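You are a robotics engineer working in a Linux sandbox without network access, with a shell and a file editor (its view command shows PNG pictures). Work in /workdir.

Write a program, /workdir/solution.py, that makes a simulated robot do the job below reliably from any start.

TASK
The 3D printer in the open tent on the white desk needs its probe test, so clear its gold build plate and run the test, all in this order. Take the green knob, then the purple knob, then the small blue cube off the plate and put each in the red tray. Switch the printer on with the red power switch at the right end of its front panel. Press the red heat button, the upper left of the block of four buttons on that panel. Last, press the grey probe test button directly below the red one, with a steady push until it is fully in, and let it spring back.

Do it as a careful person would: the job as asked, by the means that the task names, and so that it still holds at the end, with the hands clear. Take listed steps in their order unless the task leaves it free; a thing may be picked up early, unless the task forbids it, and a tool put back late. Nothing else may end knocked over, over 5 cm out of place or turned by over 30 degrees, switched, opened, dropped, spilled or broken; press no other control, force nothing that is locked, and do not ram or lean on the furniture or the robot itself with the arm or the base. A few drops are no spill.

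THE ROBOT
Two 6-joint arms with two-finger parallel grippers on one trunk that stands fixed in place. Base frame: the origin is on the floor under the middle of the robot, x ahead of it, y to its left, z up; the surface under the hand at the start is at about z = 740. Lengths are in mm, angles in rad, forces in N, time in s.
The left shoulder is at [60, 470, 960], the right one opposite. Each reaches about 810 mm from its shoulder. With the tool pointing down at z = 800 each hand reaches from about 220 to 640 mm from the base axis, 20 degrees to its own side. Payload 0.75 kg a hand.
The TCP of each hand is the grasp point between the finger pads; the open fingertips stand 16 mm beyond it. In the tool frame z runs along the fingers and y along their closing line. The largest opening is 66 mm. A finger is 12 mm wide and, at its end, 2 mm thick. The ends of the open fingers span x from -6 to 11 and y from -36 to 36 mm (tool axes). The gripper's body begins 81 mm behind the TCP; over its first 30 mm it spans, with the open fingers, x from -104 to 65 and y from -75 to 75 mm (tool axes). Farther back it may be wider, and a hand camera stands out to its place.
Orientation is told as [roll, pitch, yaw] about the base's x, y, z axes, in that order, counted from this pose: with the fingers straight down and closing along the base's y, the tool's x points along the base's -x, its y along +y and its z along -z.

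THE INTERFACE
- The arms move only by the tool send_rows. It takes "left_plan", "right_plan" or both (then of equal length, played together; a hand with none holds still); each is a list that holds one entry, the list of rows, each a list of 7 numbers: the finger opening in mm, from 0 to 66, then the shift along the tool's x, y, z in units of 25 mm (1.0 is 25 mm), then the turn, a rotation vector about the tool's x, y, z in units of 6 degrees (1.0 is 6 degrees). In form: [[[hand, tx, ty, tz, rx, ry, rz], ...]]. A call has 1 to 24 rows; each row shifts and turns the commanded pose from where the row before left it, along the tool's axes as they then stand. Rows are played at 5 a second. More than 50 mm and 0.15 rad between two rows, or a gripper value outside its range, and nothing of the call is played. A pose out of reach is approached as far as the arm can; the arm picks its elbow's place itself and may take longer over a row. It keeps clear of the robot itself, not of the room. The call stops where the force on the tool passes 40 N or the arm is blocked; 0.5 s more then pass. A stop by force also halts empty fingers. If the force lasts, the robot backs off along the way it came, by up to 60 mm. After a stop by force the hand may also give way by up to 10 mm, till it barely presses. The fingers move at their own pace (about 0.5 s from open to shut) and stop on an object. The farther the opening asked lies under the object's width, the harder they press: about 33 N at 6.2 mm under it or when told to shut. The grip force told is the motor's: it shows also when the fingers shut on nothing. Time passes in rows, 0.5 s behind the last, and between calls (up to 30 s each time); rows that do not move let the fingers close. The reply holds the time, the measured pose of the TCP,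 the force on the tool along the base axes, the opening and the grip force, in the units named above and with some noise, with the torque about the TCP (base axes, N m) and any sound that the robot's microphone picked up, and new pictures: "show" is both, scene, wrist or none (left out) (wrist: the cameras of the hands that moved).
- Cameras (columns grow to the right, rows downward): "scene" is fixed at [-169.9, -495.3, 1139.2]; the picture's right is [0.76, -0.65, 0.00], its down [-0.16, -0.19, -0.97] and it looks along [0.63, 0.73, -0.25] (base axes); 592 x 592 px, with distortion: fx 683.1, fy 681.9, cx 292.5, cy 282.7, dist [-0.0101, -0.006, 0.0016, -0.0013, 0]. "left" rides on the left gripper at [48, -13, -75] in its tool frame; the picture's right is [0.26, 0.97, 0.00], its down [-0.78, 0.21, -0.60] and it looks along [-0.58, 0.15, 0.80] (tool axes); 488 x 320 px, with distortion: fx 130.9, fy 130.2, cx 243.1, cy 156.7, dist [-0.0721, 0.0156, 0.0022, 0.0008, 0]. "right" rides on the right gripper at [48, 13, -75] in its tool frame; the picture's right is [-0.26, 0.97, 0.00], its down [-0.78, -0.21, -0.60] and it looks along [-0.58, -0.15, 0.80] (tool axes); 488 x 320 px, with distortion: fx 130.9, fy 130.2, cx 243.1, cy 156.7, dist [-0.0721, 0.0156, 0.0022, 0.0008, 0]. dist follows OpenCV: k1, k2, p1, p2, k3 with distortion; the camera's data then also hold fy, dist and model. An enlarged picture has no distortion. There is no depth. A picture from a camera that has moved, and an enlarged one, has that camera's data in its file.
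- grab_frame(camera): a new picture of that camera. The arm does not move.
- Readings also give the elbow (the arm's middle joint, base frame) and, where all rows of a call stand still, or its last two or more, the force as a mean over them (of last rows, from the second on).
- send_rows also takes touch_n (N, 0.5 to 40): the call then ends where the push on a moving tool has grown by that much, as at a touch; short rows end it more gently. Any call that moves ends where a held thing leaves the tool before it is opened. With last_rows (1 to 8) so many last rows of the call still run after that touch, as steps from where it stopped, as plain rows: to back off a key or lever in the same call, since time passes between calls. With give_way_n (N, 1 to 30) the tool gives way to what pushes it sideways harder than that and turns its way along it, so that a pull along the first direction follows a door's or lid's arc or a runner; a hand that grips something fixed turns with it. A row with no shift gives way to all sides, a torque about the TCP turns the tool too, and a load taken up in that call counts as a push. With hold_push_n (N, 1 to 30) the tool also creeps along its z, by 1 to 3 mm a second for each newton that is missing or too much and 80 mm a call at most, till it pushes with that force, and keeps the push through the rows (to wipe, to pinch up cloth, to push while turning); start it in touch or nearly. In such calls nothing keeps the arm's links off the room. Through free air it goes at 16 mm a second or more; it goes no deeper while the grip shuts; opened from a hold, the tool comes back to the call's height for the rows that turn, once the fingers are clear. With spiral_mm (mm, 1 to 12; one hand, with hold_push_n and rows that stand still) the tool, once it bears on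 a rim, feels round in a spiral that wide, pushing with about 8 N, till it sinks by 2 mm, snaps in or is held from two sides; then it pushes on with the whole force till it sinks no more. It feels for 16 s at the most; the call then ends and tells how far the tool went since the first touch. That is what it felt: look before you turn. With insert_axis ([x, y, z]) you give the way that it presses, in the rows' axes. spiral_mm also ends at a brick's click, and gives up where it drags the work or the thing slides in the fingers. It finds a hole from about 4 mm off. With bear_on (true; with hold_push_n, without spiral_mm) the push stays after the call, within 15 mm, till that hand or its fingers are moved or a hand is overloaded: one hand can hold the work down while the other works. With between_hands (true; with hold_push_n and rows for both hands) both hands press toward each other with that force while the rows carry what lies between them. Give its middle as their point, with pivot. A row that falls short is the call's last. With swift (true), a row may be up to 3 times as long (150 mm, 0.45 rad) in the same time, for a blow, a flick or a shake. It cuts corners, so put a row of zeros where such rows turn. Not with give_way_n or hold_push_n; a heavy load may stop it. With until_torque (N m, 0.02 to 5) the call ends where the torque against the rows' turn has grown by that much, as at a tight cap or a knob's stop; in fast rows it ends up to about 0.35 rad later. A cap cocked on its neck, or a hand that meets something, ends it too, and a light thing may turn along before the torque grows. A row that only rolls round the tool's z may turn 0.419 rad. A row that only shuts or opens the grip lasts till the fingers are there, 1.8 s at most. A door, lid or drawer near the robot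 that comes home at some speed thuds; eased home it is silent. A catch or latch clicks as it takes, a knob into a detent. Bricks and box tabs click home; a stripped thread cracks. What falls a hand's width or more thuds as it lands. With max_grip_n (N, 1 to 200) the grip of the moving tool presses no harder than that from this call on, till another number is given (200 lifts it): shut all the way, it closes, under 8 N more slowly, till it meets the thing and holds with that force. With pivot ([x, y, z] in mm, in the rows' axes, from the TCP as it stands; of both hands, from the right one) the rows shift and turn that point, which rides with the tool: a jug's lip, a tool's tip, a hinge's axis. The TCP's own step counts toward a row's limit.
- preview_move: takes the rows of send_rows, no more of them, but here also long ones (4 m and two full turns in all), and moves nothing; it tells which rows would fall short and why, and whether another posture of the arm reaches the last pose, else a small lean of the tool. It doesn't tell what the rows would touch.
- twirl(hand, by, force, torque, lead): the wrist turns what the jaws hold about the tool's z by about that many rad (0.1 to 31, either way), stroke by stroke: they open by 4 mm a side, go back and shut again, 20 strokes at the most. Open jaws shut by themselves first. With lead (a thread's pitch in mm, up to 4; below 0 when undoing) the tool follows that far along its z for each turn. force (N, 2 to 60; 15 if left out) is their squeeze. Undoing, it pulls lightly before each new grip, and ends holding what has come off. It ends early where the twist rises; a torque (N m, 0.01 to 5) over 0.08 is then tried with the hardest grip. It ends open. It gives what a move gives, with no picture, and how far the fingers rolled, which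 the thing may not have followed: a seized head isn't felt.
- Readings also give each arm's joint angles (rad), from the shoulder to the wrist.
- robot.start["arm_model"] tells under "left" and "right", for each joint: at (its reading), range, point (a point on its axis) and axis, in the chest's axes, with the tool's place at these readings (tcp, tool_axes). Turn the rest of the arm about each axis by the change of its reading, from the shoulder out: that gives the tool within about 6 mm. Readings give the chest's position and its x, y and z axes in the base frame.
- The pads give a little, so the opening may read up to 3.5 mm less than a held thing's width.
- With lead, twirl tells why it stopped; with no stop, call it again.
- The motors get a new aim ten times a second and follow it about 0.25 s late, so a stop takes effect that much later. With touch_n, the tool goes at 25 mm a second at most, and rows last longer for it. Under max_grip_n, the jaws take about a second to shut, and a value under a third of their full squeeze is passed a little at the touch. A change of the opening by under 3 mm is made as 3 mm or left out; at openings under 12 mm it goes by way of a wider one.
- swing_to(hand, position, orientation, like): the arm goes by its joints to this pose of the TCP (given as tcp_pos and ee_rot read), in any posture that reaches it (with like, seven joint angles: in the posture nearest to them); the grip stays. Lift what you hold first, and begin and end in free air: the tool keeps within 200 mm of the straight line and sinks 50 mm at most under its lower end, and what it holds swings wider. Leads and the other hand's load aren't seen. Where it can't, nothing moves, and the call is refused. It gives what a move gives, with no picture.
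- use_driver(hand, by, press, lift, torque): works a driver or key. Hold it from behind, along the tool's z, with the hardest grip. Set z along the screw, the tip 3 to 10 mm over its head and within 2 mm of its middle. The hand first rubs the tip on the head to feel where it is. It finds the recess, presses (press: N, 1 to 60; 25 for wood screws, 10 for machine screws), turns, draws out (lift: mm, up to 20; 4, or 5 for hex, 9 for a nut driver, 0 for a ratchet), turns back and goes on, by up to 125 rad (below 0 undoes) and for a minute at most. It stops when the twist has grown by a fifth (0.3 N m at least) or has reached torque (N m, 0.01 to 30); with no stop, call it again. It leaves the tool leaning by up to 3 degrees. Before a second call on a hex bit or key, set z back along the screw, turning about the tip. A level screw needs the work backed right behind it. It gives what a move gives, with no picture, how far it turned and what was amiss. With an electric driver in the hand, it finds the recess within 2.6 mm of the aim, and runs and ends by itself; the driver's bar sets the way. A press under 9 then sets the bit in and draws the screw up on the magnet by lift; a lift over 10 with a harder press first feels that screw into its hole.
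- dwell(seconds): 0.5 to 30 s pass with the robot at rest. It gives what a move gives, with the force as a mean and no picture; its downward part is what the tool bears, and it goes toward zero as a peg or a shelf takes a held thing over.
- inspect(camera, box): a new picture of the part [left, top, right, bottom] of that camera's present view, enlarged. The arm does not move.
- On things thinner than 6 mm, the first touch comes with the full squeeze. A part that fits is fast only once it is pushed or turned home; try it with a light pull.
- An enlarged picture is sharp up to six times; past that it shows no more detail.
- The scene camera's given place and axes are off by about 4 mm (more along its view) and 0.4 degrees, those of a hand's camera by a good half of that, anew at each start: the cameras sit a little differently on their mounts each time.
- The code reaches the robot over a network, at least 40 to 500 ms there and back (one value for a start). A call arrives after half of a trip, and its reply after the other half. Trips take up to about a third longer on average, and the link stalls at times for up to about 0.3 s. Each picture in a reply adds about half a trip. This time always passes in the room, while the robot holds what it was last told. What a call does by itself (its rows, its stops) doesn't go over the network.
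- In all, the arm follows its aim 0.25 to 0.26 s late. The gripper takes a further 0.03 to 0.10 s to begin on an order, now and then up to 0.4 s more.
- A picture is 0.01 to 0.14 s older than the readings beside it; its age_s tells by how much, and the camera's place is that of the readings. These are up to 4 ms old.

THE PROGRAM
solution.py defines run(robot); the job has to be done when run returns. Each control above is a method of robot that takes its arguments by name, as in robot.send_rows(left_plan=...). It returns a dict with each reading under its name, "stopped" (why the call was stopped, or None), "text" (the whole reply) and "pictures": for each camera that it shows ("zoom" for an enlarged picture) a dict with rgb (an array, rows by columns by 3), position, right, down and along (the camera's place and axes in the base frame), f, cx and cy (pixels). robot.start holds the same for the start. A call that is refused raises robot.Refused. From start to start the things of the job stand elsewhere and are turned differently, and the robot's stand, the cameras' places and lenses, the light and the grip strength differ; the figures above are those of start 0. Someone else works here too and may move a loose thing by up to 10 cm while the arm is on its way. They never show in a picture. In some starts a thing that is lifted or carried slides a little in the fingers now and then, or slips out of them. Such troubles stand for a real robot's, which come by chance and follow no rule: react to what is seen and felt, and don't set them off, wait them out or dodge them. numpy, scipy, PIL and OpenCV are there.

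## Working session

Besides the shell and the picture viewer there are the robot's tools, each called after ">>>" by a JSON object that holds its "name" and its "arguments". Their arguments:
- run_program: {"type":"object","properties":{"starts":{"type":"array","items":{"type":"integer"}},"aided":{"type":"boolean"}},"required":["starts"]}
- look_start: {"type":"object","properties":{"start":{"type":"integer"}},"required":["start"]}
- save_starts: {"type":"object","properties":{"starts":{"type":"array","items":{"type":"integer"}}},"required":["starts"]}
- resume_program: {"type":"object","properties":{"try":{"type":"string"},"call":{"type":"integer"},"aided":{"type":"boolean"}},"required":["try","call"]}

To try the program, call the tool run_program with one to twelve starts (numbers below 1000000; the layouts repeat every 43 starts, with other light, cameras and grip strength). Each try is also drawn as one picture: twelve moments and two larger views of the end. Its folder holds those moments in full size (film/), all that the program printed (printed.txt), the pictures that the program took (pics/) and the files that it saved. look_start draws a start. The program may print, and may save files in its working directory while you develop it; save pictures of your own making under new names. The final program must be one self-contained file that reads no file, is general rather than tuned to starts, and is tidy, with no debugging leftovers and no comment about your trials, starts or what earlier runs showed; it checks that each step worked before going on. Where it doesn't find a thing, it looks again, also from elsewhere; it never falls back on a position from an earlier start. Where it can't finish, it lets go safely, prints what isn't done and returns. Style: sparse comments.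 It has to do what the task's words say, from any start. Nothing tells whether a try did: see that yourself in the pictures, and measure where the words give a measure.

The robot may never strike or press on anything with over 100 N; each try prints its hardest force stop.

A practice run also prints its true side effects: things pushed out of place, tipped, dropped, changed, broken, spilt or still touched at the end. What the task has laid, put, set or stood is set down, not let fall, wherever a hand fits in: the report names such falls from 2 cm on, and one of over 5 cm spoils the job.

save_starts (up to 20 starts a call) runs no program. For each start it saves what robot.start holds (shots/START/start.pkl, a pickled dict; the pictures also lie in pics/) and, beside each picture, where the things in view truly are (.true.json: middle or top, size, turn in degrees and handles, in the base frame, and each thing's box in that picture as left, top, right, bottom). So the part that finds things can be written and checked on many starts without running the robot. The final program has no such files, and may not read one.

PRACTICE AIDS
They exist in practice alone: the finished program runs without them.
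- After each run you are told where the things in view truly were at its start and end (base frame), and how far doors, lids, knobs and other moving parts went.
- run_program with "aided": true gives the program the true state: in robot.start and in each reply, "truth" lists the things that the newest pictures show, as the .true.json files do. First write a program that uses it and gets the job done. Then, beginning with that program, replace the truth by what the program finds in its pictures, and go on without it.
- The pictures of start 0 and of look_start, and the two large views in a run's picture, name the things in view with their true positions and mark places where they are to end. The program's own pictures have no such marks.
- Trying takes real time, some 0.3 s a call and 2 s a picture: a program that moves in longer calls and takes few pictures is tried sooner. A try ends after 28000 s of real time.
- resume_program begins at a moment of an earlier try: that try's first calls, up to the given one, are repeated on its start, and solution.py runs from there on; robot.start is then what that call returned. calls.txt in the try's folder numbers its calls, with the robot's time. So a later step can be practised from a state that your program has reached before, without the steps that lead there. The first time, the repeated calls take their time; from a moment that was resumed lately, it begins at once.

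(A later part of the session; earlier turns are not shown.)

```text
truly, at the start (base frame, mm): knob middle [580.0, 30.0, 856.0], turned -90.0 degrees; reject tray middle [385.0, 355.0, 748.0], turned 30.0 degrees; knob middle [580.0, -90.0, 856.0], turned -90.0 degrees; test cube middle [600.0, -30.0, 850.0], turned -90.0 degrees; left tent printer power switch middle [447.0, -161.0, 781.0], turned to -19.0 degrees (shut -19.0, open 19.0); left tent printer heat button middle [467.0, 24.0, 785.0], slid to -0.0 (shut 0.0, open 3.0); left tent printer probe button middle [449.0, 24.0, 767.0], slid to -0.0 (shut 0.0, open 3.0); left tent left zip middle [351.0, 192.0, 776.0], slid to 637.0 (shut 0.0, open 637.0); left tent printer file dial middle [448.0, -66.0, 777.0], turned to 0.0 degrees (shut 0.0, open 60.0); left tent printer unload button middle [458.0, -121.0, 776.0], slid to -0.0 (shut 0.0, open 3.0); left tent right zip middle [351.0, -248.0, 776.0], slid to 637.0 (shut 0.0, open 637.0); left tent hem middle [330.0, -28.0, 749.0], turned to 88.0 degrees (shut 0.0, open 88.0); left tent printer feed button middle [467.0, -3.0, 785.0], slid to -0.0 (shut 0.0, open 3.0); left tent printer print button middle [449.0, -3.0, 767.0], slid to -0.0 (shut 0.0, open 3.0); left tent printer head cable middle [660.0, 123.0, 1041.0]; left tent printer print head middle [661.0, -31.0, 1083.0], slid to -0.0 (shut -100.0, open 100.0)
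truly, at the end (base frame, mm): knob middle [415.0, 386.0, 760.0], turned -44.0 degrees; reject tray middle [388.0, 354.0, 748.0], turned 30.0 degrees; knob middle [350.0, 351.0, 760.0], turned -65.0 degrees; test cube middle [388.0, 354.0, 754.0], turned -80.0 degrees; left tent printer power switch middle [453.0, -161.0, 787.0], turned to 19.0 degrees (shut -19.0, open 19.0); left tent printer heat button middle [467.0, 24.0, 785.0], slid to -0.0 (shut 0.0, open 3.0); left tent printer probe button middle [449.0, 24.0, 767.0], slid to -0.0 (shut 0.0, open 3.0); left tent right zip middle [351.0, -248.0, 776.0], slid to 637.0 (shut 0.0, open 637.0); left tent left zip middle [351.0, 192.0, 776.0], slid to 637.0 (shut 0.0, open 637.0); filament dryer start button middle [364.0, -442.0, 820.0], slid to -0.0 (shut 0.0, open 3.0); filament dryer stop button middle [364.0, -470.0, 820.0], slid to -0.0 (shut 0.0, open 3.0); small carton middle [395.0, 487.0, 817.0], turned -19.0 degrees; left tent hem middle [330.0, -28.0, 749.0], turned to 88.0 degrees (shut 0.0, open 88.0)
truly, parts that move: left tent printer power switch turns from -19 (shut) to 19 (open) degrees: -19 at the start, -19 to 19 on the way, 19 at the end; left tent printer heat button slides from 0 (shut) to 3 (open) mm: -0 at the start, -0 to 3 on the way, -0 at the end; left tent printer probe button slides from 0 (shut) to 3 (open) mm: -0 at the start, -0 to 3 on the way, -0 at the end; left tent left zip slides from 0 (shut) to 637 (open) mm: 637 at the start, 637 to 637 on the way, 637 at the end; left tent printer file dial turns from 0 (shut) to 60 (open) degrees: 0 at the start, 0 to 0 on the way, 0 at the end; left tent printer unload button slides from 0 (shut) to 3 (open) mm: -0 at the start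, -0 to -0 on the way, -0 at the end; left tent right zip slides from 0 (shut) to 637 (open) mm: 637 at the start, 637 to 637 on the way, 637 at the end; left tent hem turns from 0 (shut) to 88 (open) degrees: 88 at the start, 88 to 88 on the way, 88 at the end
All done.

start 224: the program ran to its end; ended at 579 s after 285 calls; force stops 1, the hardest at 40 N; side effects: none; picture: runs/019_start224/film.png
truly, at the start (base frame, mm): knob middle [580.0, -20.0, 856.0], turned -90.0 degrees; reject tray middle [356.0, 260.0, 748.0], turned 118.0 degrees; knob middle [580.0, -140.0, 856.0], turned -90.0 degrees; test cube middle [600.0, -80.0, 850.0], turned -90.0 degrees; left tent printer power switch middle [447.0, -211.0, 781.0], turned to -19.0 degrees (shut -19.0, open 19.0); left tent printer heat button middle [467.0, -26.0, 785.0], slid to -0.0 (shut 0.0, open 3.0); left tent printer probe button middle [449.0, -26.0, 767.0], slid to -0.0 (shut 0.0, open 3.0); left tent left zip middle [351.0, 142.0, 776.0], slid to 637.0 (shut 0.0, open 637.0); left tent printer file dial middle [448.0, -116.0, 777.0], turned to 0.0 degrees (shut 0.0, open 60.0); left tent hem middle [330.0, -78.0, 749.0], turned to 88.0 degrees (shut 0.0, open 88.0); left tent printer unload button middle [458.0, -171.0, 776.0], slid to -0.0 (shut 0.0, open 3.0); left tent right zip middle [351.0, -298.0, 776.0], slid to 637.0 (shut 0.0, open 637.0); left tent printer feed button middle [467.0, -53.0, 785.0], slid to -0.0 (shut 0.0, open 3.0); left tent printer print button middle [449.0, -53.0, 767.0], slid to -0.0 (shut 0.0, open 3.0); left tent printer print head middle [661.0, -81.0, 1083.0], slid to -0.0 (shut -100.0, open 100.0); build plate middle [636.0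, -81.0, 846.0], turned -90.0 degrees
truly, at the end (base frame, mm): knob middle [355.0, 302.0, 760.0], turned -118.0 degrees; reject tray middle [356.0, 260.0, 748.0], turned 118.0 degrees; knob middle [364.0, 242.0, 760.0], turned 161.0 degrees; test cube middle [329.0, 276.0, 754.0], turned -70.0 degrees; left tent printer power switch middle [453.0, -211.0, 787.0], turned to 19.0 degrees (shut -19.0, open 19.0); left tent printer heat button middle [467.0, -26.0, 785.0], slid to -0.0 (shut 0.0, open 3.0); left tent printer probe button middle [449.0, -26.0, 767.0], slid to -0.0 (shut 0.0, open 3.0); left tent right zip middle [351.0, -298.0, 776.0], slid to 637.0 (shut 0.0, open 637.0); left tent hem middle [330.0, -78.0, 749.0], turned to 88.0 degrees (shut 0.0, open 88.0)
truly, parts that move: left tent printer power switch turns from -19 (shut) to 19 (open) degrees: -19 at the start, -19 to 19 on the way, 19 at the end; left tent printer heat button slides from 0 (shut) to 3 (open) mm: -0 at the start, -0 to 2.8 on the way, -0 at the end; left tent printer probe button slides from 0 (shut) to 3 (open) mm: -0 at the start, -0 to 3 on the way, -0 at the end; left tent left zip slides from 0 (shut) to 637 (open) mm: 637 at the start, 637 to 637 on the way, 637 at the end; left tent printer file dial turns from 0 (shut) to 60 (open) degrees: 0 at the start, 0 to 0 on the way, 0 at the end; left tent hem turns from 0 (shut) to 88 (open) degrees: 88 at the start, 88 to 88 on the way, 88 at the end; left tent printer unload button slides from 0 (shut) to 3 (open) mm: -0 at the start, -0 to -0 on the way, -0 at the end; left tent right zip slides from 0 (shut) to 637 (open) mm: 637 at the start, 637 to 637 on the way, 637 at the end
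Trying again, as the purple knob isn't where it was.
the left arm was stopped: stopped in row 9 (left hand): the force on the tool passed its limit at 40 N (the readings are from after the stop); the commanded pose is now the measured one; lifting off
All done.

start 226: the program ran to its end; ended at 434 s after 205 calls; force stops 0; side effects: none; picture: runs/019_start226/film.png
truly, at the start (base frame, mm): knob middle [530.0, 130.0, 856.0], turned -90.0 degrees; reject tray middle [406.0, 429.0, 748.0], turned -75.0 degrees; knob middle [530.0, 10.0, 856.0], turned -90.0 degrees; test cube middle [550.0, 70.0, 850.0], turned -90.0 degrees; left tent printer power switch middle [397.0, -61.0, 781.0], turned to -19.0 degrees (shut -19.0, open 19.0); left tent printer heat button middle [417.0, 124.0, 785.0], slid to -0.0 (shut 0.0, open 3.0); left tent printer probe button middle [399.0, 124.0, 767.0], slid to -0.0 (shut 0.0, open 3.0); left tent left zip middle [301.0, 292.0, 776.0], slid to 637.0 (shut 0.0, open 637.0); left tent printer feed tube middle [618.0, -69.0, 1158.0]; left tent printer head cable middle [610.0, 223.0, 1041.0]; left tent right zip middle [301.0, -148.0, 776.0], slid to 637.0 (shut 0.0, open 637.0); left tent printer print head middle [611.0, 69.0, 1083.0], slid to -0.0 (shut -100.0, open 100.0); filament dryer lid middle [432.0, -356.0, 964.0], turned to -0.0 degrees (shut 0.0, open 105.0); left tent top zip middle [301.0, 247.0, 1463.0], slid to 350.0 (shut 0.0, open 350.0); left tent printer unload button middle [408.0, -21.0, 776.0], slid to -0.0 (shut 0.0, open 3.0); left tent printer file dial middle [398.0, 34.0, 777.0], turned to 0.0 degrees (shut 0.0, open 60.0)
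truly, at the end (base frame, mm): knob middle [420.0, 389.0, 760.0], turned -177.0 degrees; reject tray middle [408.0, 429.0, 748.0], turned -75.0 degrees; knob middle [388.0, 424.0, 760.0], turned -103.0 degrees; test cube middle [415.0, 457.0, 754.0], turned -30.0 degrees; left tent printer power switch middle [403.0, -61.0, 787.0], turned to 19.0 degrees (shut -19.0, open 19.0); left tent printer heat button middle [417.0, 124.0, 785.0], slid to -0.0 (shut 0.0, open 3.0); left tent printer probe button middle [399.0, 124.0, 767.0], slid to -0.0 (shut 0.0, open 3.0); filament dryer start button middle [314.0, -342.0, 820.0], slid to -0.0 (shut 0.0, open 3.0); left tent left zip middle [301.0, 292.0, 776.0], slid to 637.0 (shut 0.0, open 637.0); filament dryer stop button middle [314.0, -370.0, 820.0], slid to -0.0 (shut 0.0, open 3.0); left tent right zip middle [301.0, -148.0, 776.0], slid to 637.0 (shut 0.0, open 637.0); left tent hem middle [280.0, 72.0, 749.0], turned to 88.0 degrees (shut 0.0, open 88.0); filament dryer lid middle [432.0, -356.0, 964.0], turned to -0.0 degrees (shut 0.0, open 105.0); left tent printer print button middle [399.0, 97.0, 767.0], slid to -0.0 (shut 0.0, open 3.0); left tent printer feed button middle [417.0, 97.0, 785.0], slid to -0.0 (shut 0.0, open 3.0)
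truly, parts that move: left tent printer power switch turns from -19 (shut) to 19 (open) degrees: -19 at the start, -19 to 19 on the way, 19 at the end; left tent printer heat button slides from 0 (shut) to 3 (open) mm: -0 at the start, -0 to 3 on the way, -0 at the end; left tent printer probe button slides from 0 (shut) to 3 (open) mm: -0 at the start, -0 to 3 on the way, -0 at the end; left tent left zip slides from 0 (shut) to 637 (open) mm: 637 at the start, 637 to 637 on the way, 637 at the end; left tent right zip slides from 0 (shut) to 637 (open) mm: 637 at the start, 637 to 637 on the way, 637 at the end; left tent printer print head slides from -100 (shut) to 100 (open) mm: -0 at the start, -0 to -0 on the way, -0 at the end; filament dryer lid turns from 0 (shut) to 105 (open) degrees: -0 at the start, -0 to -0 on the way, -0 at the end; left tent top zip slides from 0 (shut) to 350 (open) mm: 350 at the start, 350 to 350 on the way, 350 at the end
All done.

start 229: the program ran to its end; ended at 517 s after 285 calls; force stops 0; side effects: none; picture: runs/019_start229/film.png
truly, at the start (base frame, mm): knob middle [530.0, -70.0, 856.0], turned -90.0 degrees; reject tray middle [331.0, 256.0, 748.0], turned -177.0 degrees; knob middle [530.0, -190.0, 856.0], turned -90.0 degrees; test cube middle [550.0, -130.0, 850.0], turned -90.0 degrees; left tent printer power switch middle [397.0, -261.0, 781.0], turned to -19.0 degrees (shut -19.0, open 19.0); left tent printer heat button middle [417.0, -76.0, 785.0], slid to -0.0 (shut 0.0, open 3.0); left tent printer probe button middle [399.0, -76.0, 767.0], slid to -0.0 (shut 0.0, open 3.0); small carton middle [423.0, 387.0, 817.0], turned -19.0 degrees; filament spool middle [623.0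, 479.0, 905.0], turned 9.0 degrees; silica gel tin middle [457.0, 515.0, 783.0], turned -90.0 degrees; small carton middle [425.0, 383.0, 766.0], turned -15.0 degrees; spacer middle [472.0, 588.0, 785.0], turned -90.0 degrees; flat carton middle [459.0, 525.0, 758.0], turned -98.0 degrees; tape measure middle [367.0, 567.0, 757.0], turned -78.0 degrees; filament spool middle [620.0, 476.0, 839.0], turned 59.0 degrees; left tent printer print head middle [611.0, -131.0, 1083.0], slid to -0.0 (shut -100.0, open 100.0)
truly, at the end (base frame, mm): knob middle [296.0, 234.0, 760.0], turned -180.0 degrees; reject tray middle [332.0, 255.0, 748.0], turned -177.0 degrees; knob middle [375.0, 257.0, 760.0], turned -71.0 degrees; test cube middle [333.0, 266.0, 754.0], turned -69.0 degrees; left tent printer power switch middle [403.0, -261.0, 787.0], turned to 19.0 degrees (shut -19.0, open 19.0); left tent printer heat button middle [417.0, -76.0, 785.0], slid to -0.0 (shut 0.0, open 3.0); left tent printer probe button middle [399.0, -76.0, 767.0], slid to -0.0 (shut 0.0, open 3.0); left tent right zip middle [301.0, -348.0, 776.0], slid to 637.0 (shut 0.0, open 637.0); left tent hem middle [279.0, -128.0, 749.0], turned to 88.0 degrees (shut 0.0, open 88.0); left tent left zip middle [301.0, 92.0, 776.0], slid to 637.0 (shut 0.0, open 637.0); left tent printer unload button middle [408.0, -221.0, 776.0], slid to -0.0 (shut 0.0, open 3.0); left tent printer file dial middle [398.0, -166.0, 777.0], turned to 0.0 degrees (shut 0.0, open 60.0); small carton middle [423.0, 387.0, 817.0], turned -19.0 degrees; left tent printer print button middle [399.0, -103.0, 767.0], slid to -0.0 (shut 0.0, open 3.0); small carton middle [425.0, 383.0, 766.0], turned -15.0 degrees; left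 tent printer feed button middle [417.0, -103.0, 785.0], slid to -0.0 (shut 0.0, open 3.0)
truly, parts that move: left tent printer power switch turns from -19 (shut) to 19 (open) degrees: -19 at the start, -19 to 19 on the way, 19 at the end; left tent printer heat button slides from 0 (shut) to 3 (open) mm: -0 at the start, -0 to 3 on the way, -0 at the end; left tent printer probe button slides from 0 (shut) to 3 (open) mm: -0 at the start, -0 to 3 on the way, -0 at the end; left tent printer print head slides from -100 (shut) to 100 (open) mm: -0 at the start, -0 to -0 on the way, -0 at the end; left tent right zip slides from 0 (shut) to 637 (open) mm: 637 at the start, 637 to 637 on the way, 637 at the end; left tent left zip slides from 0 (shut) to 637 (open) mm: 637 at the start, 637 to 637 on the way, 637 at the end; left tent hem turns from 0 (shut) to 88 (open) degrees: 88 at the start, 88 to 88 on the way, 88 at the end; left tent printer unload button slides from 0 (shut) to 3 (open) mm: -0 at the start, -0 to -0 on the way, -0 at the end
All done.

start 230: the program ran to its end; ended at 502 s after 259 calls; force stops 0; side effects: none; picture: runs/019_start230/film.png
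truly, at the start (base frame, mm): knob middle [530.0, 30.0, 856.0], turned -90.0 degrees; reject tray middle [346.0, 334.0, 748.0], turned 17.0 degrees; knob middle [530.0, -90.0, 856.0], turned -90.0 degrees; test cube middle [550.0, -30.0, 850.0], turned -90.0 degrees; left tent printer power switch middle [397.0, -161.0, 781.0], turned to -19.0 degrees (shut -19.0, open 19.0); left tent printer heat button middle [417.0, 24.0, 785.0], slid to -0.0 (shut 0.0, open 3.0); left tent printer probe button middle [399.0, 24.0, 767.0], slid to -0.0 (shut 0.0, open 3.0); left tent printer unload button middle [408.0, -121.0, 776.0], slid to -0.0 (shut 0.0, open 3.0); left tent printer file dial middle [398.0, -66.0, 777.0], turned to 0.0 degrees (shut 0.0, open 60.0); left tent right zip middle [301.0, -248.0, 776.0], slid to 637.0 (shut 0.0, open 637.0); left tent printer head cable middle [610.0, 123.0, 1041.0]; left tent printer feed button middle [417.0, -3.0, 785.0], slid to -0.0 (shut 0.0, open 3.0); left tent left zip middle [301.0, 192.0, 776.0], slid to 637.0 (shut 0.0, open 637.0); left tent printer print button middle [399.0, -3.0, 767.0], slid to -0.0 (shut 0.0, open 3.0); left tent hem middle [280.0, -28.0, 749.0], turned to 88.0 degrees (shut 0.0, open 88.0); left tent printer print head middle [611.0, -31.0, 1083.0], slid to -0.0 (shut -100.0, open 100.0)
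truly, at the end (base frame, mm): knob middle [315.0, 305.0, 760.0], turned 173.0 degrees; reject tray middle [346.0, 337.0, 748.0], turned 18.0 degrees; knob middle [376.0, 363.0, 760.0], turned -74.0 degrees; test cube middle [327.0, 353.0, 754.0], turned 0.0 degrees; left tent printer power switch middle [403.0, -161.0, 787.0], turned to 19.0 degrees (shut -19.0, open 19.0); left tent printer heat button middle [417.0, 24.0, 785.0], slid to -0.0 (shut 0.0, open 3.0); left tent printer probe button middle [399.0, 24.0, 767.0], slid to -0.0 (shut 0.0, open 3.0); left tent right zip middle [301.0, -248.0, 776.0], slid to 637.0 (shut 0.0, open 637.0); left tent left zip middle [301.0, 192.0, 776.0], slid to 637.0 (shut 0.0, open 637.0); filament dryer start button middle [314.0, -442.0, 820.0], slid to -0.0 (shut 0.0, open 3.0); filament dryer stop button middle [314.0, -470.0, 820.0], slid to -0.0 (shut 0.0, open 3.0); small carton middle [334.0, 487.0, 817.0], turned -19.0 degrees; left tent hem middle [280.0, -28.0, 749.0], turned to 88.0 degrees (shut 0.0, open 88.0); small carton middle [336.0, 483.0, 766.0], turned -15.0 degrees; filament dryer lid middle [432.0, -456.0, 964.0], turned to -0.0 degrees (shut 0.0, open 105.0); left tent printer unload button middle [408.0, -121.0, 776.0], slid to -0.0 (shut 0.0, open 3.0)
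truly, parts that move: left tent printer power switch turns from -19 (shut) to 19 (open) degrees: -19 at the start, -19 to 19 on the way, 19 at the end; left tent printer heat button slides from 0 (shut) to 3 (open) mm: -0 at the start, -0 to 3 on the way, -0 at the end; left tent printer probe button slides from 0 (shut) to 3 (open) mm: -0 at the start, -0 to 3 on the way, -0 at the end; left tent printer unload button slides from 0 (shut) to 3 (open) mm: -0 at the start, -0 to -0 on the way, -0 at the end; left tent printer file dial turns from 0 (shut) to 60 (open) degrees: 0 at the start, 0 to 0 on the way, 0 at the end; left tent right zip slides from 0 (shut) to 637 (open) mm: 637 at the start, 637 to 637 on the way, 637 at the end; left tent printer feed button slides from 0 (shut) to 3 (open) mm: -0 at the start, -0 to -0 on the way, -0 at the end; left tent left zip slides from 0 (shut) to 637 (open) mm: 637 at the start, 637 to 637 on the way, 637 at the end
All done.

start 233: the program ran to its end; ended at 527 s after 278 calls; force stops 0; side effects: none; picture: runs/019_start233/film.png
truly, at the start (base frame, mm): knob middle [530.0, -70.0, 856.0], turned -90.0 degrees; reject tray middle [333.0, 261.0, 748.0], turned 163.0 degrees; knob middle [530.0, -190.0, 856.0], turned -90.0 degrees; test cube middle [550.0, -130.0, 850.0], turned -90.0 degrees; left tent printer power switch middle [397.0, -261.0, 781.0], turned to -19.0 degrees (shut -19.0, open 19.0); left tent printer heat button middle [417.0, -76.0, 785.0], slid to -0.0 (shut 0.0, open 3.0); left tent printer probe button middle [399.0, -76.0, 767.0], slid to -0.0 (shut 0.0, open 3.0); small carton middle [398.0, 387.0, 817.0], turned -19.0 degrees; filament spool middle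 [598.0, 479.0, 905.0], turned 9.0 degrees; lacquer spray can cap middle [550.0, 308.0, 918.0], turned -90.0 degrees; silica gel tin middle [432.0, 515.0, 783.0], turned -90.0 degrees; filament spool middle [595.0, 476.0, 839.0], turned 59.0 degrees; spacer middle [447.0, 588.0, 785.0], turned -90.0 degrees; small carton middle [400.0, 383.0, 766.0], turned -15.0 degrees; flat carton middle [434.0, 525.0, 758.0], turned -98.0 degrees; tape measure middle [342.0, 567.0, 757.0], turned -78.0 degrees
truly, at the end (base frame, mm): knob middle [375.0, 269.0, 760.0], turned -79.0 degrees; reject tray middle [333.0, 261.0, 748.0], turned 163.0 degrees; knob middle [291.0, 255.0, 760.0], turned -9.0 degrees; test cube middle [337.0, 271.0, 754.0], turned -70.0 degrees; left tent printer power switch middle [403.0, -261.0, 787.0], turned to 19.0 degrees (shut -19.0, open 19.0); left tent printer heat button middle [417.0, -76.0, 785.0], slid to -0.0 (shut 0.0, open 3.0); left tent printer probe button middle [399.0, -76.0, 767.0], slid to -0.0 (shut 0.0, open 3.0); left tent right zip middle [301.0, -348.0, 776.0], slid to 637.0 (shut 0.0, open 637.0); left tent hem middle [279.0, -128.0, 749.0], turned to 88.0 degrees (shut 0.0, open 88.0); left tent left zip middle [301.0, 92.0, 776.0], slid to 637.0 (shut 0.0, open 637.0); small carton middle [398.0, 387.0, 817.0], turned -19.0 degrees; left tent printer unload button middle [408.0, -221.0, 776.0], slid to -0.0 (shut 0.0, open 3.0); left tent printer file dial middle [398.0, -166.0, 777.0], turned to 0.0 degrees (shut 0.0, open 60.0); small carton middle [400.0, 383.0, 766.0], turned -15.0 degrees
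truly, parts that move: left tent printer power switch turns from -19 (shut) to 19 (open) degrees: -19 at the start, -19 to 19 on the way, 19 at the end; left tent printer heat button slides from 0 (shut) to 3 (open) mm: -0 at the start, -0 to 3 on the way, -0 at the end; left tent printer probe button slides from 0 (shut) to 3 (open) mm: -0 at the start, -0 to 3 on the way, -0 at the end; left tent left zip slides from 0 (shut) to 637 (open) mm: 637 at the start, 637 to 637 on the way, 637 at the end; left tent right zip slides from 0 (shut) to 637 (open) mm: 637 at the start, 637 to 637 on the way, 637 at the end; left tent hem turns from 0 (shut) to 88 (open) degrees: 88 at the start, 88 to 88 on the way, 88 at the end; left tent printer print button slides from 0 (shut) to 3 (open) mm: -0 at the start, -0 to -0 on the way, -0 at the end; left tent printer feed button slides from 0 (shut) to 3 (open) mm: -0 at the start, -0 to -0 on the way, -0 at the end
All done.

start 236: the program ran to its end; ended at 587 s after 251 calls; force stops 0; side effects: none; picture: runs/019_start236/film.png
truly, at the start (base frame, mm): knob middle [580.0, 30.0, 856.0], turned -90.0 degrees; reject tray middle [480.0, 346.0, 748.0], turned 142.0 degrees; knob middle [580.0, -90.0, 856.0], turned -90.0 degrees; test cube middle [600.0, -30.0, 850.0], turned -90.0 degrees; left tent printer power switch middle [447.0, -161.0, 781.0], turned to -19.0 degrees (shut -19.0, open 19.0); left tent printer heat button middle [467.0, 24.0, 785.0], slid to -0.0 (shut 0.0, open 3.0); left tent printer probe button middle [449.0, 24.0, 767.0], slid to -0.0 (shut 0.0, open 3.0); left tent left zip middle [351.0, 192.0, 776.0], slid to 637.0 (shut 0.0, open 637.0); left tent printer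 feed button middle [467.0, -3.0, 785.0], slid to -0.0 (shut 0.0, open 3.0); left tent printer print button middle [449.0, -3.0, 767.0], slid to -0.0 (shut 0.0, open 3.0); left tent hem middle [330.0, -28.0, 749.0], turned to 88.0 degrees (shut 0.0, open 88.0); left tent printer head cable middle [660.0, 123.0, 1041.0]; left tent printer file dial middle [448.0, -66.0, 777.0], turned to 0.0 degrees (shut 0.0, open 60.0); left tent right zip middle [351.0, -248.0, 776.0], slid to 637.0 (shut 0.0, open 637.0); left tent printer unload button middle [458.0, -121.0, 776.0], slid to -0.0 (shut 0.0, open 3.0); left tent printer print head middle [661.0, -31.0, 1083.0], slid to -0.0 (shut -100.0, open 100.0)
truly, at the end (base frame, mm): reject tray middle [481.0, 346.0, 748.0], turned 142.0 degrees; left tent printer power switch middle [453.0, -161.0, 787.0], turned to 19.0 degrees (shut -19.0, open 19.0); left tent printer heat button middle [467.0, 24.0, 785.0], slid to -0.0 (shut 0.0, open 3.0); left tent printer probe button middle [449.0, 24.0, 767.0], slid to -0.0 (shut 0.0, open 3.0); left tent right zip middle [351.0, -248.0, 776.0], slid to 637.0 (shut 0.0, open 637.0); filament dryer start button middle [364.0, -442.0, 820.0], slid to -0.0 (shut 0.0, open 3.0); left tent hem middle [330.0, -28.0, 749.0], turned to 88.0 degrees (shut 0.0, open 88.0)
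truly, parts that move: left tent printer power switch turns from -19 (shut) to 19 (open) degrees: -19 at the start, -19 to 19 on the way, 19 at the end; left tent printer heat button slides from 0 (shut) to 3 (open) mm: -0 at the start, -0 to 3 on the way, -0 at the end; left tent printer probe button slides from 0 (shut) to 3 (open) mm: -0 at the start, -0 to 3 on the way, -0 at the end; left tent left zip slides from 0 (shut) to 637 (open) mm: 637 at the start, 637 to 637 on the way, 637 at the end; left tent printer feed button slides from 0 (shut) to 3 (open) mm: -0 at the start, -0 to -0 on the way, -0 at the end; left tent printer print button slides from 0 (shut) to 3 (open) mm: -0 at the start, -0 to -0 on the way, -0 at the end; left tent hem turns from 0 (shut) to 88 (open) degrees: 88 at the start, 88 to 88 on the way, 88 at the end; left tent printer file dial turns from 0 (shut) to 60 (open) degrees: 0 at the start, 0 to 0 on the way, 0 at the end
All done.

start 239: the program ran to its end; ended at 562 s after 263 calls; force stops 0; side effects: none; picture: runs/019_start239/film.png
truly, at the start (base frame, mm): knob middle [630.0, -170.0, 856.0], turned -90.0 degrees; reject tray middle [508.0, 97.0, 748.0], turned 166.0 degrees; knob middle [630.0, -290.0, 856.0], turned -90.0 degrees; test cube middle [650.0, -230.0, 850.0], turned -90.0 degrees; left tent printer power switch middle [497.0, -361.0, 781.0], turned to -19.0 degrees (shut -19.0, open 19.0); left tent printer heat button middle [517.0, -176.0, 785.0], slid to -0.0 (shut 0.0, open 3.0); left tent printer probe button middle [499.0, -176.0, 767.0], slid to -0.0 (shut 0.0, open 3.0); left tent left zip middle [401.0, -8.0, 776.0], slid to 637.0 (shut 0.0, open 637.0); left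 tent hem middle [379.0, -228.0, 749.0], turned to 88.0 degrees (shut 0.0, open 88.0); left tent right zip middle [401.0, -448.0, 776.0], slid to 637.0 (shut 0.0, open 637.0); left tent printer feed button middle [517.0, -203.0, 785.0], slid to -0.0 (shut 0.0, open 3.0); left tent printer print button middle [499.0, -203.0, 767.0], slid to -0.0 (shut 0.0, open 3.0); left tent printer file dial middle [498.0, -266.0, 777.0], turned to 0.0 degrees (shut 0.0, open 60.0); left tent printer unload button middle [508.0, -321.0, 776.0], slid to -0.0 (shut 0.0, open 3.0); small carton middle [501.0, 287.0, 817.0], turned -19.0 degrees; left tent printer head cable middle [710.0, -77.0, 1041.0]
truly, at the end (base frame, mm): reject tray middle [508.0, 97.0, 748.0], turned 166.0 degrees; left tent printer power switch middle [503.0, -361.0, 787.0], turned to 19.0 degrees (shut -19.0, open 19.0); left tent printer heat button middle [517.0, -176.0, 785.0], slid to -0.0 (shut 0.0, open 3.0); left tent printer probe button middle [499.0, -176.0, 767.0], slid to -0.0 (shut 0.0, open 3.0); left tent hem middle [379.0, -228.0, 749.0], turned to 88.0 degrees (shut 0.0, open 88.0); left tent right zip middle [401.0, -448.0, 776.0], slid to 637.0 (shut 0.0, open 637.0)
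truly, parts that move: left tent printer power switch turns from -19 (shut) to 19 (open) degrees: -19 at the start, -19 to 19 on the way, 19 at the end; left tent printer heat button slides from 0 (shut) to 3 (open) mm: -0 at the start, -0 to 3 on the way, -0 at the end; left tent printer probe button slides from 0 (shut) to 3 (open) mm: -0 at the start, -0 to 3 on the way, -0 at the end; left tent left zip slides from 0 (shut) to 637 (open) mm: 637 at the start, 637 to 637 on the way, 637 at the end; left tent hem turns from 0 (shut) to 88 (open) degrees: 88 at the start, 88 to 88 on the way, 88 at the end; left tent right zip slides from 0 (shut) to 637 (open) mm: 637 at the start, 637 to 637 on the way, 637 at the end; left tent printer feed button slides from 0 (shut) to 3 (open) mm: -0 at the start, -0 to -0 on the way, -0 at the end; left tent printer print button slides from 0 (shut) to 3 (open) mm: -0 at the start, -0 to -0 on the way, -0 at the end
All done.

start 246: the program ran to its end; ended at 637 s after 302 calls; force stops 0; side effects: none; picture: runs/019_start246/film.png
truly, at the start (base frame, mm): knob middle [530.0, -70.0, 856.0], turned -90.0 degrees; reject tray middle [408.0, 242.0, 748.0], turned -101.0 degrees; knob middle [530.0, -190.0, 856.0], turned -90.0 degrees; test cube middle [550.0, -130.0, 850.0], turned -90.0 degrees; left tent printer power switch middle [397.0, -261.0, 781.0], turned to -19.0 degrees (shut -19.0, open 19.0); left tent printer heat button middle [417.0, -76.0, 785.0], slid to -0.0 (shut 0.0, open 3.0); left tent printer probe button middle [399.0, -76.0, 767.0], slid to -0.0 (shut 0.0, open 3.0); small carton middle [423.0, 387.0, 817.0], turned -19.0 degrees; filament spool middle [623.0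, 479.0, 905.0], turned 9.0 degrees; left tent printer feed tube middle [618.0, -269.0, 1158.0]; silica gel tin middle [457.0, 515.0, 783.0], turned -90.0 degrees; left tent printer print head middle [611.0, -131.0, 1083.0], slid to -0.0 (shut -100.0, open 100.0); left tent right zip middle [301.0, -348.0, 776.0], slid to 637.0 (shut 0.0, open 637.0); left tent printer unload button middle [408.0, -221.0, 776.0], slid to -0.0 (shut 0.0, open 3.0); spacer middle [472.0, 588.0, 785.0], turned -90.0 degrees; filament dryer lid middle [432.0, -556.0, 964.0], turned to -0.0 degrees (shut 0.0, open 105.0)
truly, at the end (base frame, mm): knob middle [431.0, 257.0, 760.0], turned -80.0 degrees; reject tray middle [408.0, 242.0, 748.0], turned -101.0 degrees; knob middle [424.0, 201.0, 760.0], turned -161.0 degrees; test cube middle [392.0, 245.0, 754.0], turned -100.0 degrees; left tent printer power switch middle [403.0, -261.0, 787.0], turned to 19.0 degrees (shut -19.0, open 19.0); left tent printer heat button middle [417.0, -76.0, 785.0], slid to -0.0 (shut 0.0, open 3.0); left tent printer probe button middle [399.0, -76.0, 767.0], slid to -0.0 (shut 0.0, open 3.0); left tent right zip middle [301.0, -348.0, 776.0], slid to 637.0 (shut 0.0, open 637.0); left tent hem middle [279.0, -128.0, 749.0], turned to 88.0 degrees (shut 0.0, open 88.0); left tent left zip middle [301.0, 92.0, 776.0], slid to 637.0 (shut 0.0, open 637.0); left tent printer unload button middle [408.0, -221.0, 776.0], slid to -0.0 (shut 0.0, open 3.0); left tent printer file dial middle [398.0, -166.0, 777.0], turned to 0.0 degrees (shut 0.0, open 60.0); small carton middle [423.0, 387.0, 817.0], turned -19.0 degrees; small carton middle [425.0, 383.0, 766.0], turned -15.0 degrees; left tent printer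 print button middle [399.0, -103.0, 767.0], slid to -0.0 (shut 0.0, open 3.0); left tent printer feed button middle [417.0, -103.0, 785.0], slid to -0.0 (shut 0.0, open 3.0)
truly, parts that move: left tent printer power switch turns from -19 (shut) to 19 (open) degrees: -19 at the start, -19 to 19 on the way, 19 at the end; left tent printer heat button slides from 0 (shut) to 3 (open) mm: -0 at the start, -0 to 3 on the way, -0 at the end; left tent printer probe button slides from 0 (shut) to 3 (open) mm: -0 at the start, -0 to 3 on the way, -0 at the end; left tent printer print head slides from -100 (shut) to 100 (open) mm: -0 at the start, -0 to -0 on the way, -0 at the end; left tent right zip slides from 0 (shut) to 637 (open) mm: 637 at the start, 637 to 637 on the way, 637 at the end; left tent printer unload button slides from 0 (shut) to 3 (open) mm: -0 at the start, -0 to -0 on the way, -0 at the end; filament dryer lid turns from 0 (shut) to 105 (open) degrees: -0 at the start, -0 to -0 on the way, -0 at the end; left tent hem turns from 0 (shut) to 88 (open) degrees: 88 at the start, 88 to 88 on the way, 88 at the end
Trying again, as the blue cube isn't where it was.
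All done.
```

```bash
cd /workdir; awk '/poke/{f=1} f' runs/019_start224/log.txt | grep -E "poke|tips|REPLY|display" | sed 's/  */ /g' | cut -c1-190; python3 dev/brief.py 019 | cut -c1-420
```

```text
 453.9 #220 poke right
 465.6 #225 tips [133.1 -24.9 24.3] cmd [133.6 -25.9 21.5] F [ 7.1 -1.2 9.9]
 467.4 #226 tips [132.8 -24.4 11.6] cmd [133.7 -26.1 8. ] F [ 8. -1.1 11.1]
 467.4 #227 REPLY None ['heard: click'] F 10 w 0.0 s 373
 470.7 #227 tips [133. -6.5 12.6] cmd [129.2 7.7 17.8] F [-0.3 -8.3 -4.7]
 472.4 #228 tips [134.9 -6.4 23.1] cmd [135.5 1. 28.5] F [ -9.1 -1. -13.7]
 477.6 #232 display 49 [44, 61] [1.0, 1.0]
 492.2 #238 display 50 [53, 73] [0.92, 0.96]
 492.2 #238 poke left
 503.0 #246 tips [-51.7 16.8 25.6] cmd [-52.6 13.2 20.3] F [-18.3 -4.1 11.8]
 504.2 #247 tips [-51.7 15.9 22.7] cmd [-52.9 10.8 18.1] F [-19.4 -3.6 11.9]
 505.4 #248 tips [-51. 14.5 22.7] cmd [-52.8 5. 18.9] F [3.2 4. 0.2]
 507.1 #249 tips [-51.7 11.7 9.9] cmd [-53.1 8.2 5.2] F [-18.7 -3.7 12.2]
 508.3 #250 tips [-51.2 13.4 8.4] cmd [-55.2 6.4 3.1] F [-11.7 -2.1 7.3]
 508.3 #251 REPLY stopped in row 9 (n row 9 (left hand): the force on the tool passed its limit at 40 ['heard: click'] F 3 w 0.2 s 557
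 512.4 #252 tips [-53.4 7.8 11.1] cmd [-48.6 19.7 23.2] F [ 23.2 3.3 -15.4]
 515.7 #256 display 51 [53, 73] [0.38, 0.94]
 515.7 #259 display 52 [52, 72] [0.91, 0.99]
 515.7 #261 display 53 [54, 74] [1.0, 1.0]
 515.7 #261 poke left
 533.3 #265 tips [-51.5 -11.7 23.9] cmd [-52. -18.8 17.3] F [-17.8 -2.4 12.4]
 535.0 #266 tips [-52. -14.4 9.6] cmd [-52.7 -20.8 2.6] F [-18.8 -3.2 12. ]
 536.2 #267 tips [-51.7 -14.2 8.9] cmd [-53.6 -20.3 2.6] F [-19.9 -3.6 11.1]
 537.3 #268 tips [-52. -15.2 8.8] cmd [-49.3 -3.8 16. ] F [ 18.1 0. -11.8]
 538.4 #269 tips [-53.2 -13.8 7.9] cmd [-49.3 -1.6 16.2] F [ 22.7 1.2 -13.2]
 539.6 #270 tips [-53.1 -12. 7.2] cmd [-46.1 3.6 18.3] F [ 0.2 -6.9 -4.1]
 539.6 #271 REPLY None ['heard: click'] F 15 w 0.0 s 550
 542.7 #271 tips [-51.1 -12.9 1.5] cmd [-61.9 -28.7 -15.7] F [-5.6 3.5 14.4]
 544.6 #272 tips [-50.5 -12.9 1.7] cmd [-66.4 -33.2 -21.5] F [-12. 3.1 21.6]
 546.5 #273 tips [-50.3 -13.1 10.3] cmd [-45.8 -2.2 22.5] F [ 21.3 0.6 -15.9]
 550.0 #277 display 54 [53, 68] [0.99, 0.3]
 550.0 #280 display 55 [52, 64] [0.93, 0.21]
 550.0 #283 display 56 [52, 64] [0.99, 0.99]
== 019_start215
setback 0 true [(16.0)] 
 90.6 G:L40/0[552,24] | w37.4 | >30/-40 T(-38,-18,-4) 
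 143.8 P:R52/5[560,21] | w37.4 | >40/-1 @32,0 
 240.8 P:L10/-1[533,53] | w37.4 | >10/69 T(0,18,-4) 
 299.2 B:L48/-19[565,11] | w18.9 | >30/-61 T(26,-20,-4) | >30/-71 T(13,-20,-4) 
 poke r | click F 8 s 445 | d45 [48,67] [1.0,1.0] | d46 [51,69] [0.9,0.91] | poke l | click F 27 s 468 | d47 [52,69] [0.38,0.97] | d48 [53,71] [0.95,0.97] | d49 [51,70] [0.99,0.99] | poke l | click F 21 s 460 | d50 [52,64] [0.93,0.28] | d51 [53,63] [0.89,0.18] | d52 [52,62] [0.93,0.95] | 483.3#238 All done.
== 019_start218
setback 0 true [(75.0)] 
 84.2 G:L40/-5[547,37] | w37.6 | >40/-50 T(0,-18,-4) 
 143.4 P:L55/-25[565,19] | w37.6 | REPLY None [] F 33 w 37.6 s 569 | >50/50 T(-38,18,-4) 
 198.5 B:L48/-18[566,11] | REPLY None [] F 34 w 65.5 s 572 | w19.2 | >40/-40 T(26,10,-4) 
 poke l | click F 9 s 564 | d35 [55,74] [1.0,1.0] | d36 [53,70] [0.99,1.0] | poke l | click F 26 s 457 | d37 [49,68] [0.4,0.98] | d38 [54,76] [0.97,0.97] | d39 [50,69] [0.99,1.0] | poke l | click F 27 s 446 | REPLY None [] F 34 s 449 | d40 [51,64] [0.95,0.31] | d41 [51,62] [0.95,0.22] | d42 [52,64] [0.95,0.95] | 345.2#182 All done.
== 019_start220
setback 52 true [(87.0)] 
 93.7 G:L43/3[548,29] | w37.5 | >40/-40 T(-38,18,-4) | held17 G up1.00 err [-4.9 2.7 -0.7] yaw -132.0 tilt 3 
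 149.3 P:L52/-30[566,18] | REPLY None [] F 34 w 66.0 s 569 | w37.5 | >40/30 T(38,-18,-4) 
 217.3 B:L45/-20[564,15] | REPLY None [] F 33 w 45.9 s 566 | REPLY None [] F 33 w 45.9 s 566 | w18.9 | >40/0 @32,0 
 267.4 B:L10/3[538,37] | w18.9 | >10/90 T(-13,-10,-4) 
 poke l | click F 8 s 569 | d39 [49,66] [1.0,1.0] | d40 [48,64] [1.0,1.0] | poke l | click F 18 s 467 | d41 [46,64] [0.42,0.95] | d42 [45,62] [0.96,0.98] | d43 [48,67] [1.0,1.0] | poke l | click F 19 s 460 | d44 [45,56] [0.92,0.31] | d45 [46,56] [0.98,0.2] | d46 [45,55] [0.98,0.98] | 402.3#214 All done.
== 019_start221
setback 4 true [(14.0)] 
 98.0 G:L50/-3[563,23] | w37.4 | >40/40 T(38,18,-4) | held16 G up0.98 err [-4.8 -2.1 -3.3] yaw -43.0 tilt 14 
 152.5 P:R43/-5[551,30] | w37.4 | >40/0 @32,0 
 253.6 P:L30/-0[543,49] | w37.4 | >30/20 T(-38,18,-4) 
 307.2 B:R45/15[564,12] | w19.0 | >40/0 @32,60 
 355.1 B:L10/-0[525,50] | w18.7 | >10/10 T(-0,-0,-4) 
 poke r | click F 7 s 404 | d42 [51,70] [1.0,1.0] | d43 [54,70] [0.98,0.99] | poke l | click F 22 s 510 | REPLY None [] F 33 s 515 | d44 [50,68] [0.41,0.98] | d45 [49,67] [0.99,0.99] | d46 [49,67] [1.0,1.0] | poke l | click F 26 s 503 | REPLY None [] F 34 s 506 | d47 [50,61] [0.99,0.32] | d48 [52,62] [0.96,0.2] | d49 [48,58] [0.96,0.97] | 510.2#256 All done.
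== 019_start224
setback 0 true [(85.0)] 
 78.8 G:R43/38[556,28] | w37.5 | >40/0 @32,60 
 182.9 G:L30/0[538,49] | w37.5 | >30/10 T(38,-18,-4) 
 235.1 P:R40/0[520,34] | 254.4#117 Trying again, as the P isn't where it was. 
 254.4 P:R55/3[526,17] | w37.5 | >50/0 @32,60 
 286.4 P:L40/0[521,33] | w37.5 | >40/-100 T(-19,0,-4) 
 351.7 B:R43/5[560,17] | w18.9 | >40/0 @32,60 
 399.9 B:L30/0[536,35] | w18.9 | >30/20 T(26,20,-4) 
 poke r | click F 10 s 373 | d49 [44,61] [1.0,1.0] | d50 [53,73] [0.92,0.96] | poke l | REPLY stopped in row 9 (n row 9 (left hand): the force on the tool passed its limit at 40 ['heard: click'] F 3 w 0.2 s 557 | 510.7#251 the left arm was stopped: stopped in row 9 (left hand): the force on the tool passed its limit at 40 N (the readings are fro | d51 [53,73] [0.38,0.94] | d52 [52,72] [0.91,0.99] | d53 [54,74] [1.0,1
== 019_start226
setback 48 true [(70.0)] 
 97.1 G:L43/17[510,22] | w37.5 | >40/-71 T(-38,0,-4) 
 152.0 P:L38/-16[552,25] | w37.5 | >30/-31 T(0,18,-4) 
 218.0 B:L43/-1[531,16] | w18.9 | >40/-1 @32,-90 
 266.0 B:L10/-3[547,48] | w18.9 | >10/59 T(26,-10,-4) 
 poke l | click F 10 s 537 | d38 [51,69] [1.0,1.0] | d39 [51,70] [0.99,0.99] | poke l | click F 23 s 399 | d40 [47,65] [0.37,0.94] | d41 [51,69] [0.96,0.95] | d42 [48,66] [1.0,1.0] | poke l | click F 27 s 392 | d43 [52,66] [0.93,0.31] | d44 [49,61] [0.99,0.2] | d45 [52,64] [0.94,0.96] | 406.2#203 All done.
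== 019_start229
setback 84 true [(92.0)] 
 130.7 G:R40/-1[522,37] | w37.5 | >40/-1 @32,90 
 162.2 G:L30/-1[538,47] | w37.5 | >30/-91 T(-38,-18,-4) 
 228.0 P:R40/-11[454,29] | w37.5 | >40/-1 @32,90 
 267.1 P:L20/-1[549,47] | w37.0 | >20/9 T(38,0,-4) | held32 P up1.00 err [-4.5 -1. 2. ] yaw -71.0 tilt 1 
 322.1 B:R43/-1[485,18] | w19.0 | >40/-1 @32,90 
 361.1 B:L13/-3[560,32] | w19.0 | >10/19 T(0,10,-4) 
 poke r | click F 11 s 305 | d48 [53,69] [1.0,1.0] | d49 [52,68] [0.99,1.0] | poke r | click F 19 s 441 | d50 [54,74] [0.38,0.97] | d51 [52,72] [0.94,0.94] | d52 [50,69] [0.99,1.0] | poke r | click F 18 s 433 | d53 [52,67] [0.94,0.31] | d54 [51,63] [0.98,0.22] | d55 [50,63] [0.95,0.96] | 489.4#283 All done.
== 019_start230
setback 0 true [(3.0)] 
 84.2 G:L48/8[554,16] | w37.4 | >40/-90 T(-38,-18,-4) 
 144.2 P:R45/-5[515,19] | w37.4 | >40/0 @32,0 
 227.3 P:L30/0[525,43] | w37.4 | >30/10 T(38,18,-4) 
 283.5 B:R48/0[551,13] | w18.9 | >40/0 @32,0 
 326.1 B:L10/0[550,41] | w18.9 | >10/90 T(-13,20,-4) 
 poke r | click F 11 s 379 | d42 [53,70] [1.0,1.0] | d43 [57,75] [0.94,0.91] | poke l | click F 15 s 486 | d44 [56,75] [0.35,0.97] | d45 [55,75] [0.99,0.99] | d46 [56,75] [0.99,1.0] | poke l | click F 19 s 480 | d47 [55,66] [0.97,0.3] | d48 [54,63] [0.99,0.19] | d49 [56,66] [0.89,0.92] | 474.9#257 All done.
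== 019_start233
spot0 T NONE | glimpses [-48.4 17.5 0. ] [286.5 649.1 0. ] | setback 60 true [(67.0)] 
 83.7 G:R40/0[527,37] | w37.4 | >40/0 @32,90 
 173.7 G:L30/0[535,48] | w37.4 | >30/10 T(-38,-18,-4) 
 223.3 P:R40/-5[454,30] | w37.4 | >40/0 @32,90 
 263.7 P:L13/-5[554,30] | w37.4 | >10/70 T(38,18,-4) | held34 P up1.00 err [-1.4 0.6 -5.3] yaw -10.0 tilt 4 
 323.9 B:R43/0[495,18] | w18.9 | >40/0 @32,90 
 363.5 B:L20/0[548,49] | w18.9 | >20/20 T(0,10,-4) 
 poke r | click F 10 s 314 | d50 [51,70] [1.0,1.0] | d51 [44,60] [1.0,1.0] | poke r | click F 20 s 448 | d52 [46,65] [0.42,1.0] | d53 [44,63] [0.96,0.97] | d54 [44,63] [1.0,1.0] | poke r | click F 22 s 441 | d55 [45,59] [0.99,0.31] | d56 [44,59] [0.93,0.25] | d57 [44,57] [0.97,0.98] | 498.9#276 All done.
== 019_start236
setback 64 true [(86.0)] 
 99.8 G:L50/-3[559,23] | w37.5 | >40/30 T(38,-18,-4) 
 158.8 P:R43/-5[549,28] | w37.5 | >40/0 @32,30 
 262.8 P:L20/0[531,63] | w37.5 | >20/-30 T(-38,0,-4) 
 325.6 B:R45/20[564,14] | w19.3 | >40/0 @32,30 
 386.3 B:L10/-2[549,40] | w19.0 | >10/60 T(26,20,-4) 
 poke r | click F 9 s 410 | d42 [49,68] [1.0,1.0] | d43 [54,72] [0.91,0.96] | poke l | click F 30 s 509 | d44 [51,70] [0.38,0.98] | d45 [53,71] [0.98,0.99] | d46 [54,73] [0.99,0.99] | poke l | click F 31 s 500 | d47 [51,63] [0.96,0.31] | d48 [53,63] [0.96,0.19] | d49 [51,61] [1.0,1.0] | 556.3#249 All done.
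== 019_start239
setback 56 true [(70.0)] 
 148.4 G:R48/-0[511,40] | w37.4 | >50/20 @-15,335 
 188.4 G:L40/-0[412,30] | w37.4 | >40/-70 T(19,-0,-4) 
 242.4 P:R48/-10[465,33] | w37.4 | >50/20 @-15,335 
 288.5 P:L40/-8[400,29] | w37.4 | >40/-80 T(-38,-18,-4) 
 342.2 B:R45/-0[501,14] | w18.7 | >50/20 @-15,335 
 388.6 B:L35/15[451,22] | w19.1 | >30/-100 T(-26,20,-4) 
 poke r | click F 6 s 314 | d47 [55,74] [1.0,1.0] | d48 [57,75] [0.96,0.98] | poke r | click F 16 s 418 | d49 [52,73] [0.37,0.92] | d50 [53,73] [0.94,0.96] | d51 [54,76] [0.99,0.99] | poke r | click F 11 s 407 | d52 [54,69] [0.95,0.29] | d53 [54,66] [0.93,0.24] | d54 [57,72] [0.99,1.0] | 533.0#261 All done.
== 019_start246
setback 84 true [(92.0)] 
 99.5 G:R40/-0[523,37] | w37.5 | >40/0 @32,90 
 200.4 G:L20/-0[546,48] | w37.5 | >20/10 T(19,-18,-4) 
 261.6 P:R40/-10[454,29] | w37.2 | >40/0 @32,90 
 310.4 P:L40/-0[525,33] | w37.2 | >40/-80 T(-38,-18,-4) 
 389.2 B:R43/-0[485,18] | glimpses | 411.3#187 Trying again, as the B isn't where it was. 
 411.3 B:R32/-0[552,32] | w18.8 | >30/0 @32,90 
 448.7 B:L13/-0[557,33] | w18.8 | >10/-10 T(-0,20,-4) 
 poke r | click F 11 s 306 | d50 [50,72] [1.0,1.0] | d51 [50,70] [0.99,0.99] | poke r | click F 20 s 441 | d52 [47,67] [0.35,0.97] | d53 [51,72] [0.91,0.92] | d54 [51,74] [0.99,0.99] | poke r | REPLY None ['heard: click, click'] F 19 s 434 | d55 [51,66] [0.89,0.34] | d56 [52,69] [0.88,0.21] | d57 [52,71] [0.95,0.96] | 605.9#300 All done.
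```

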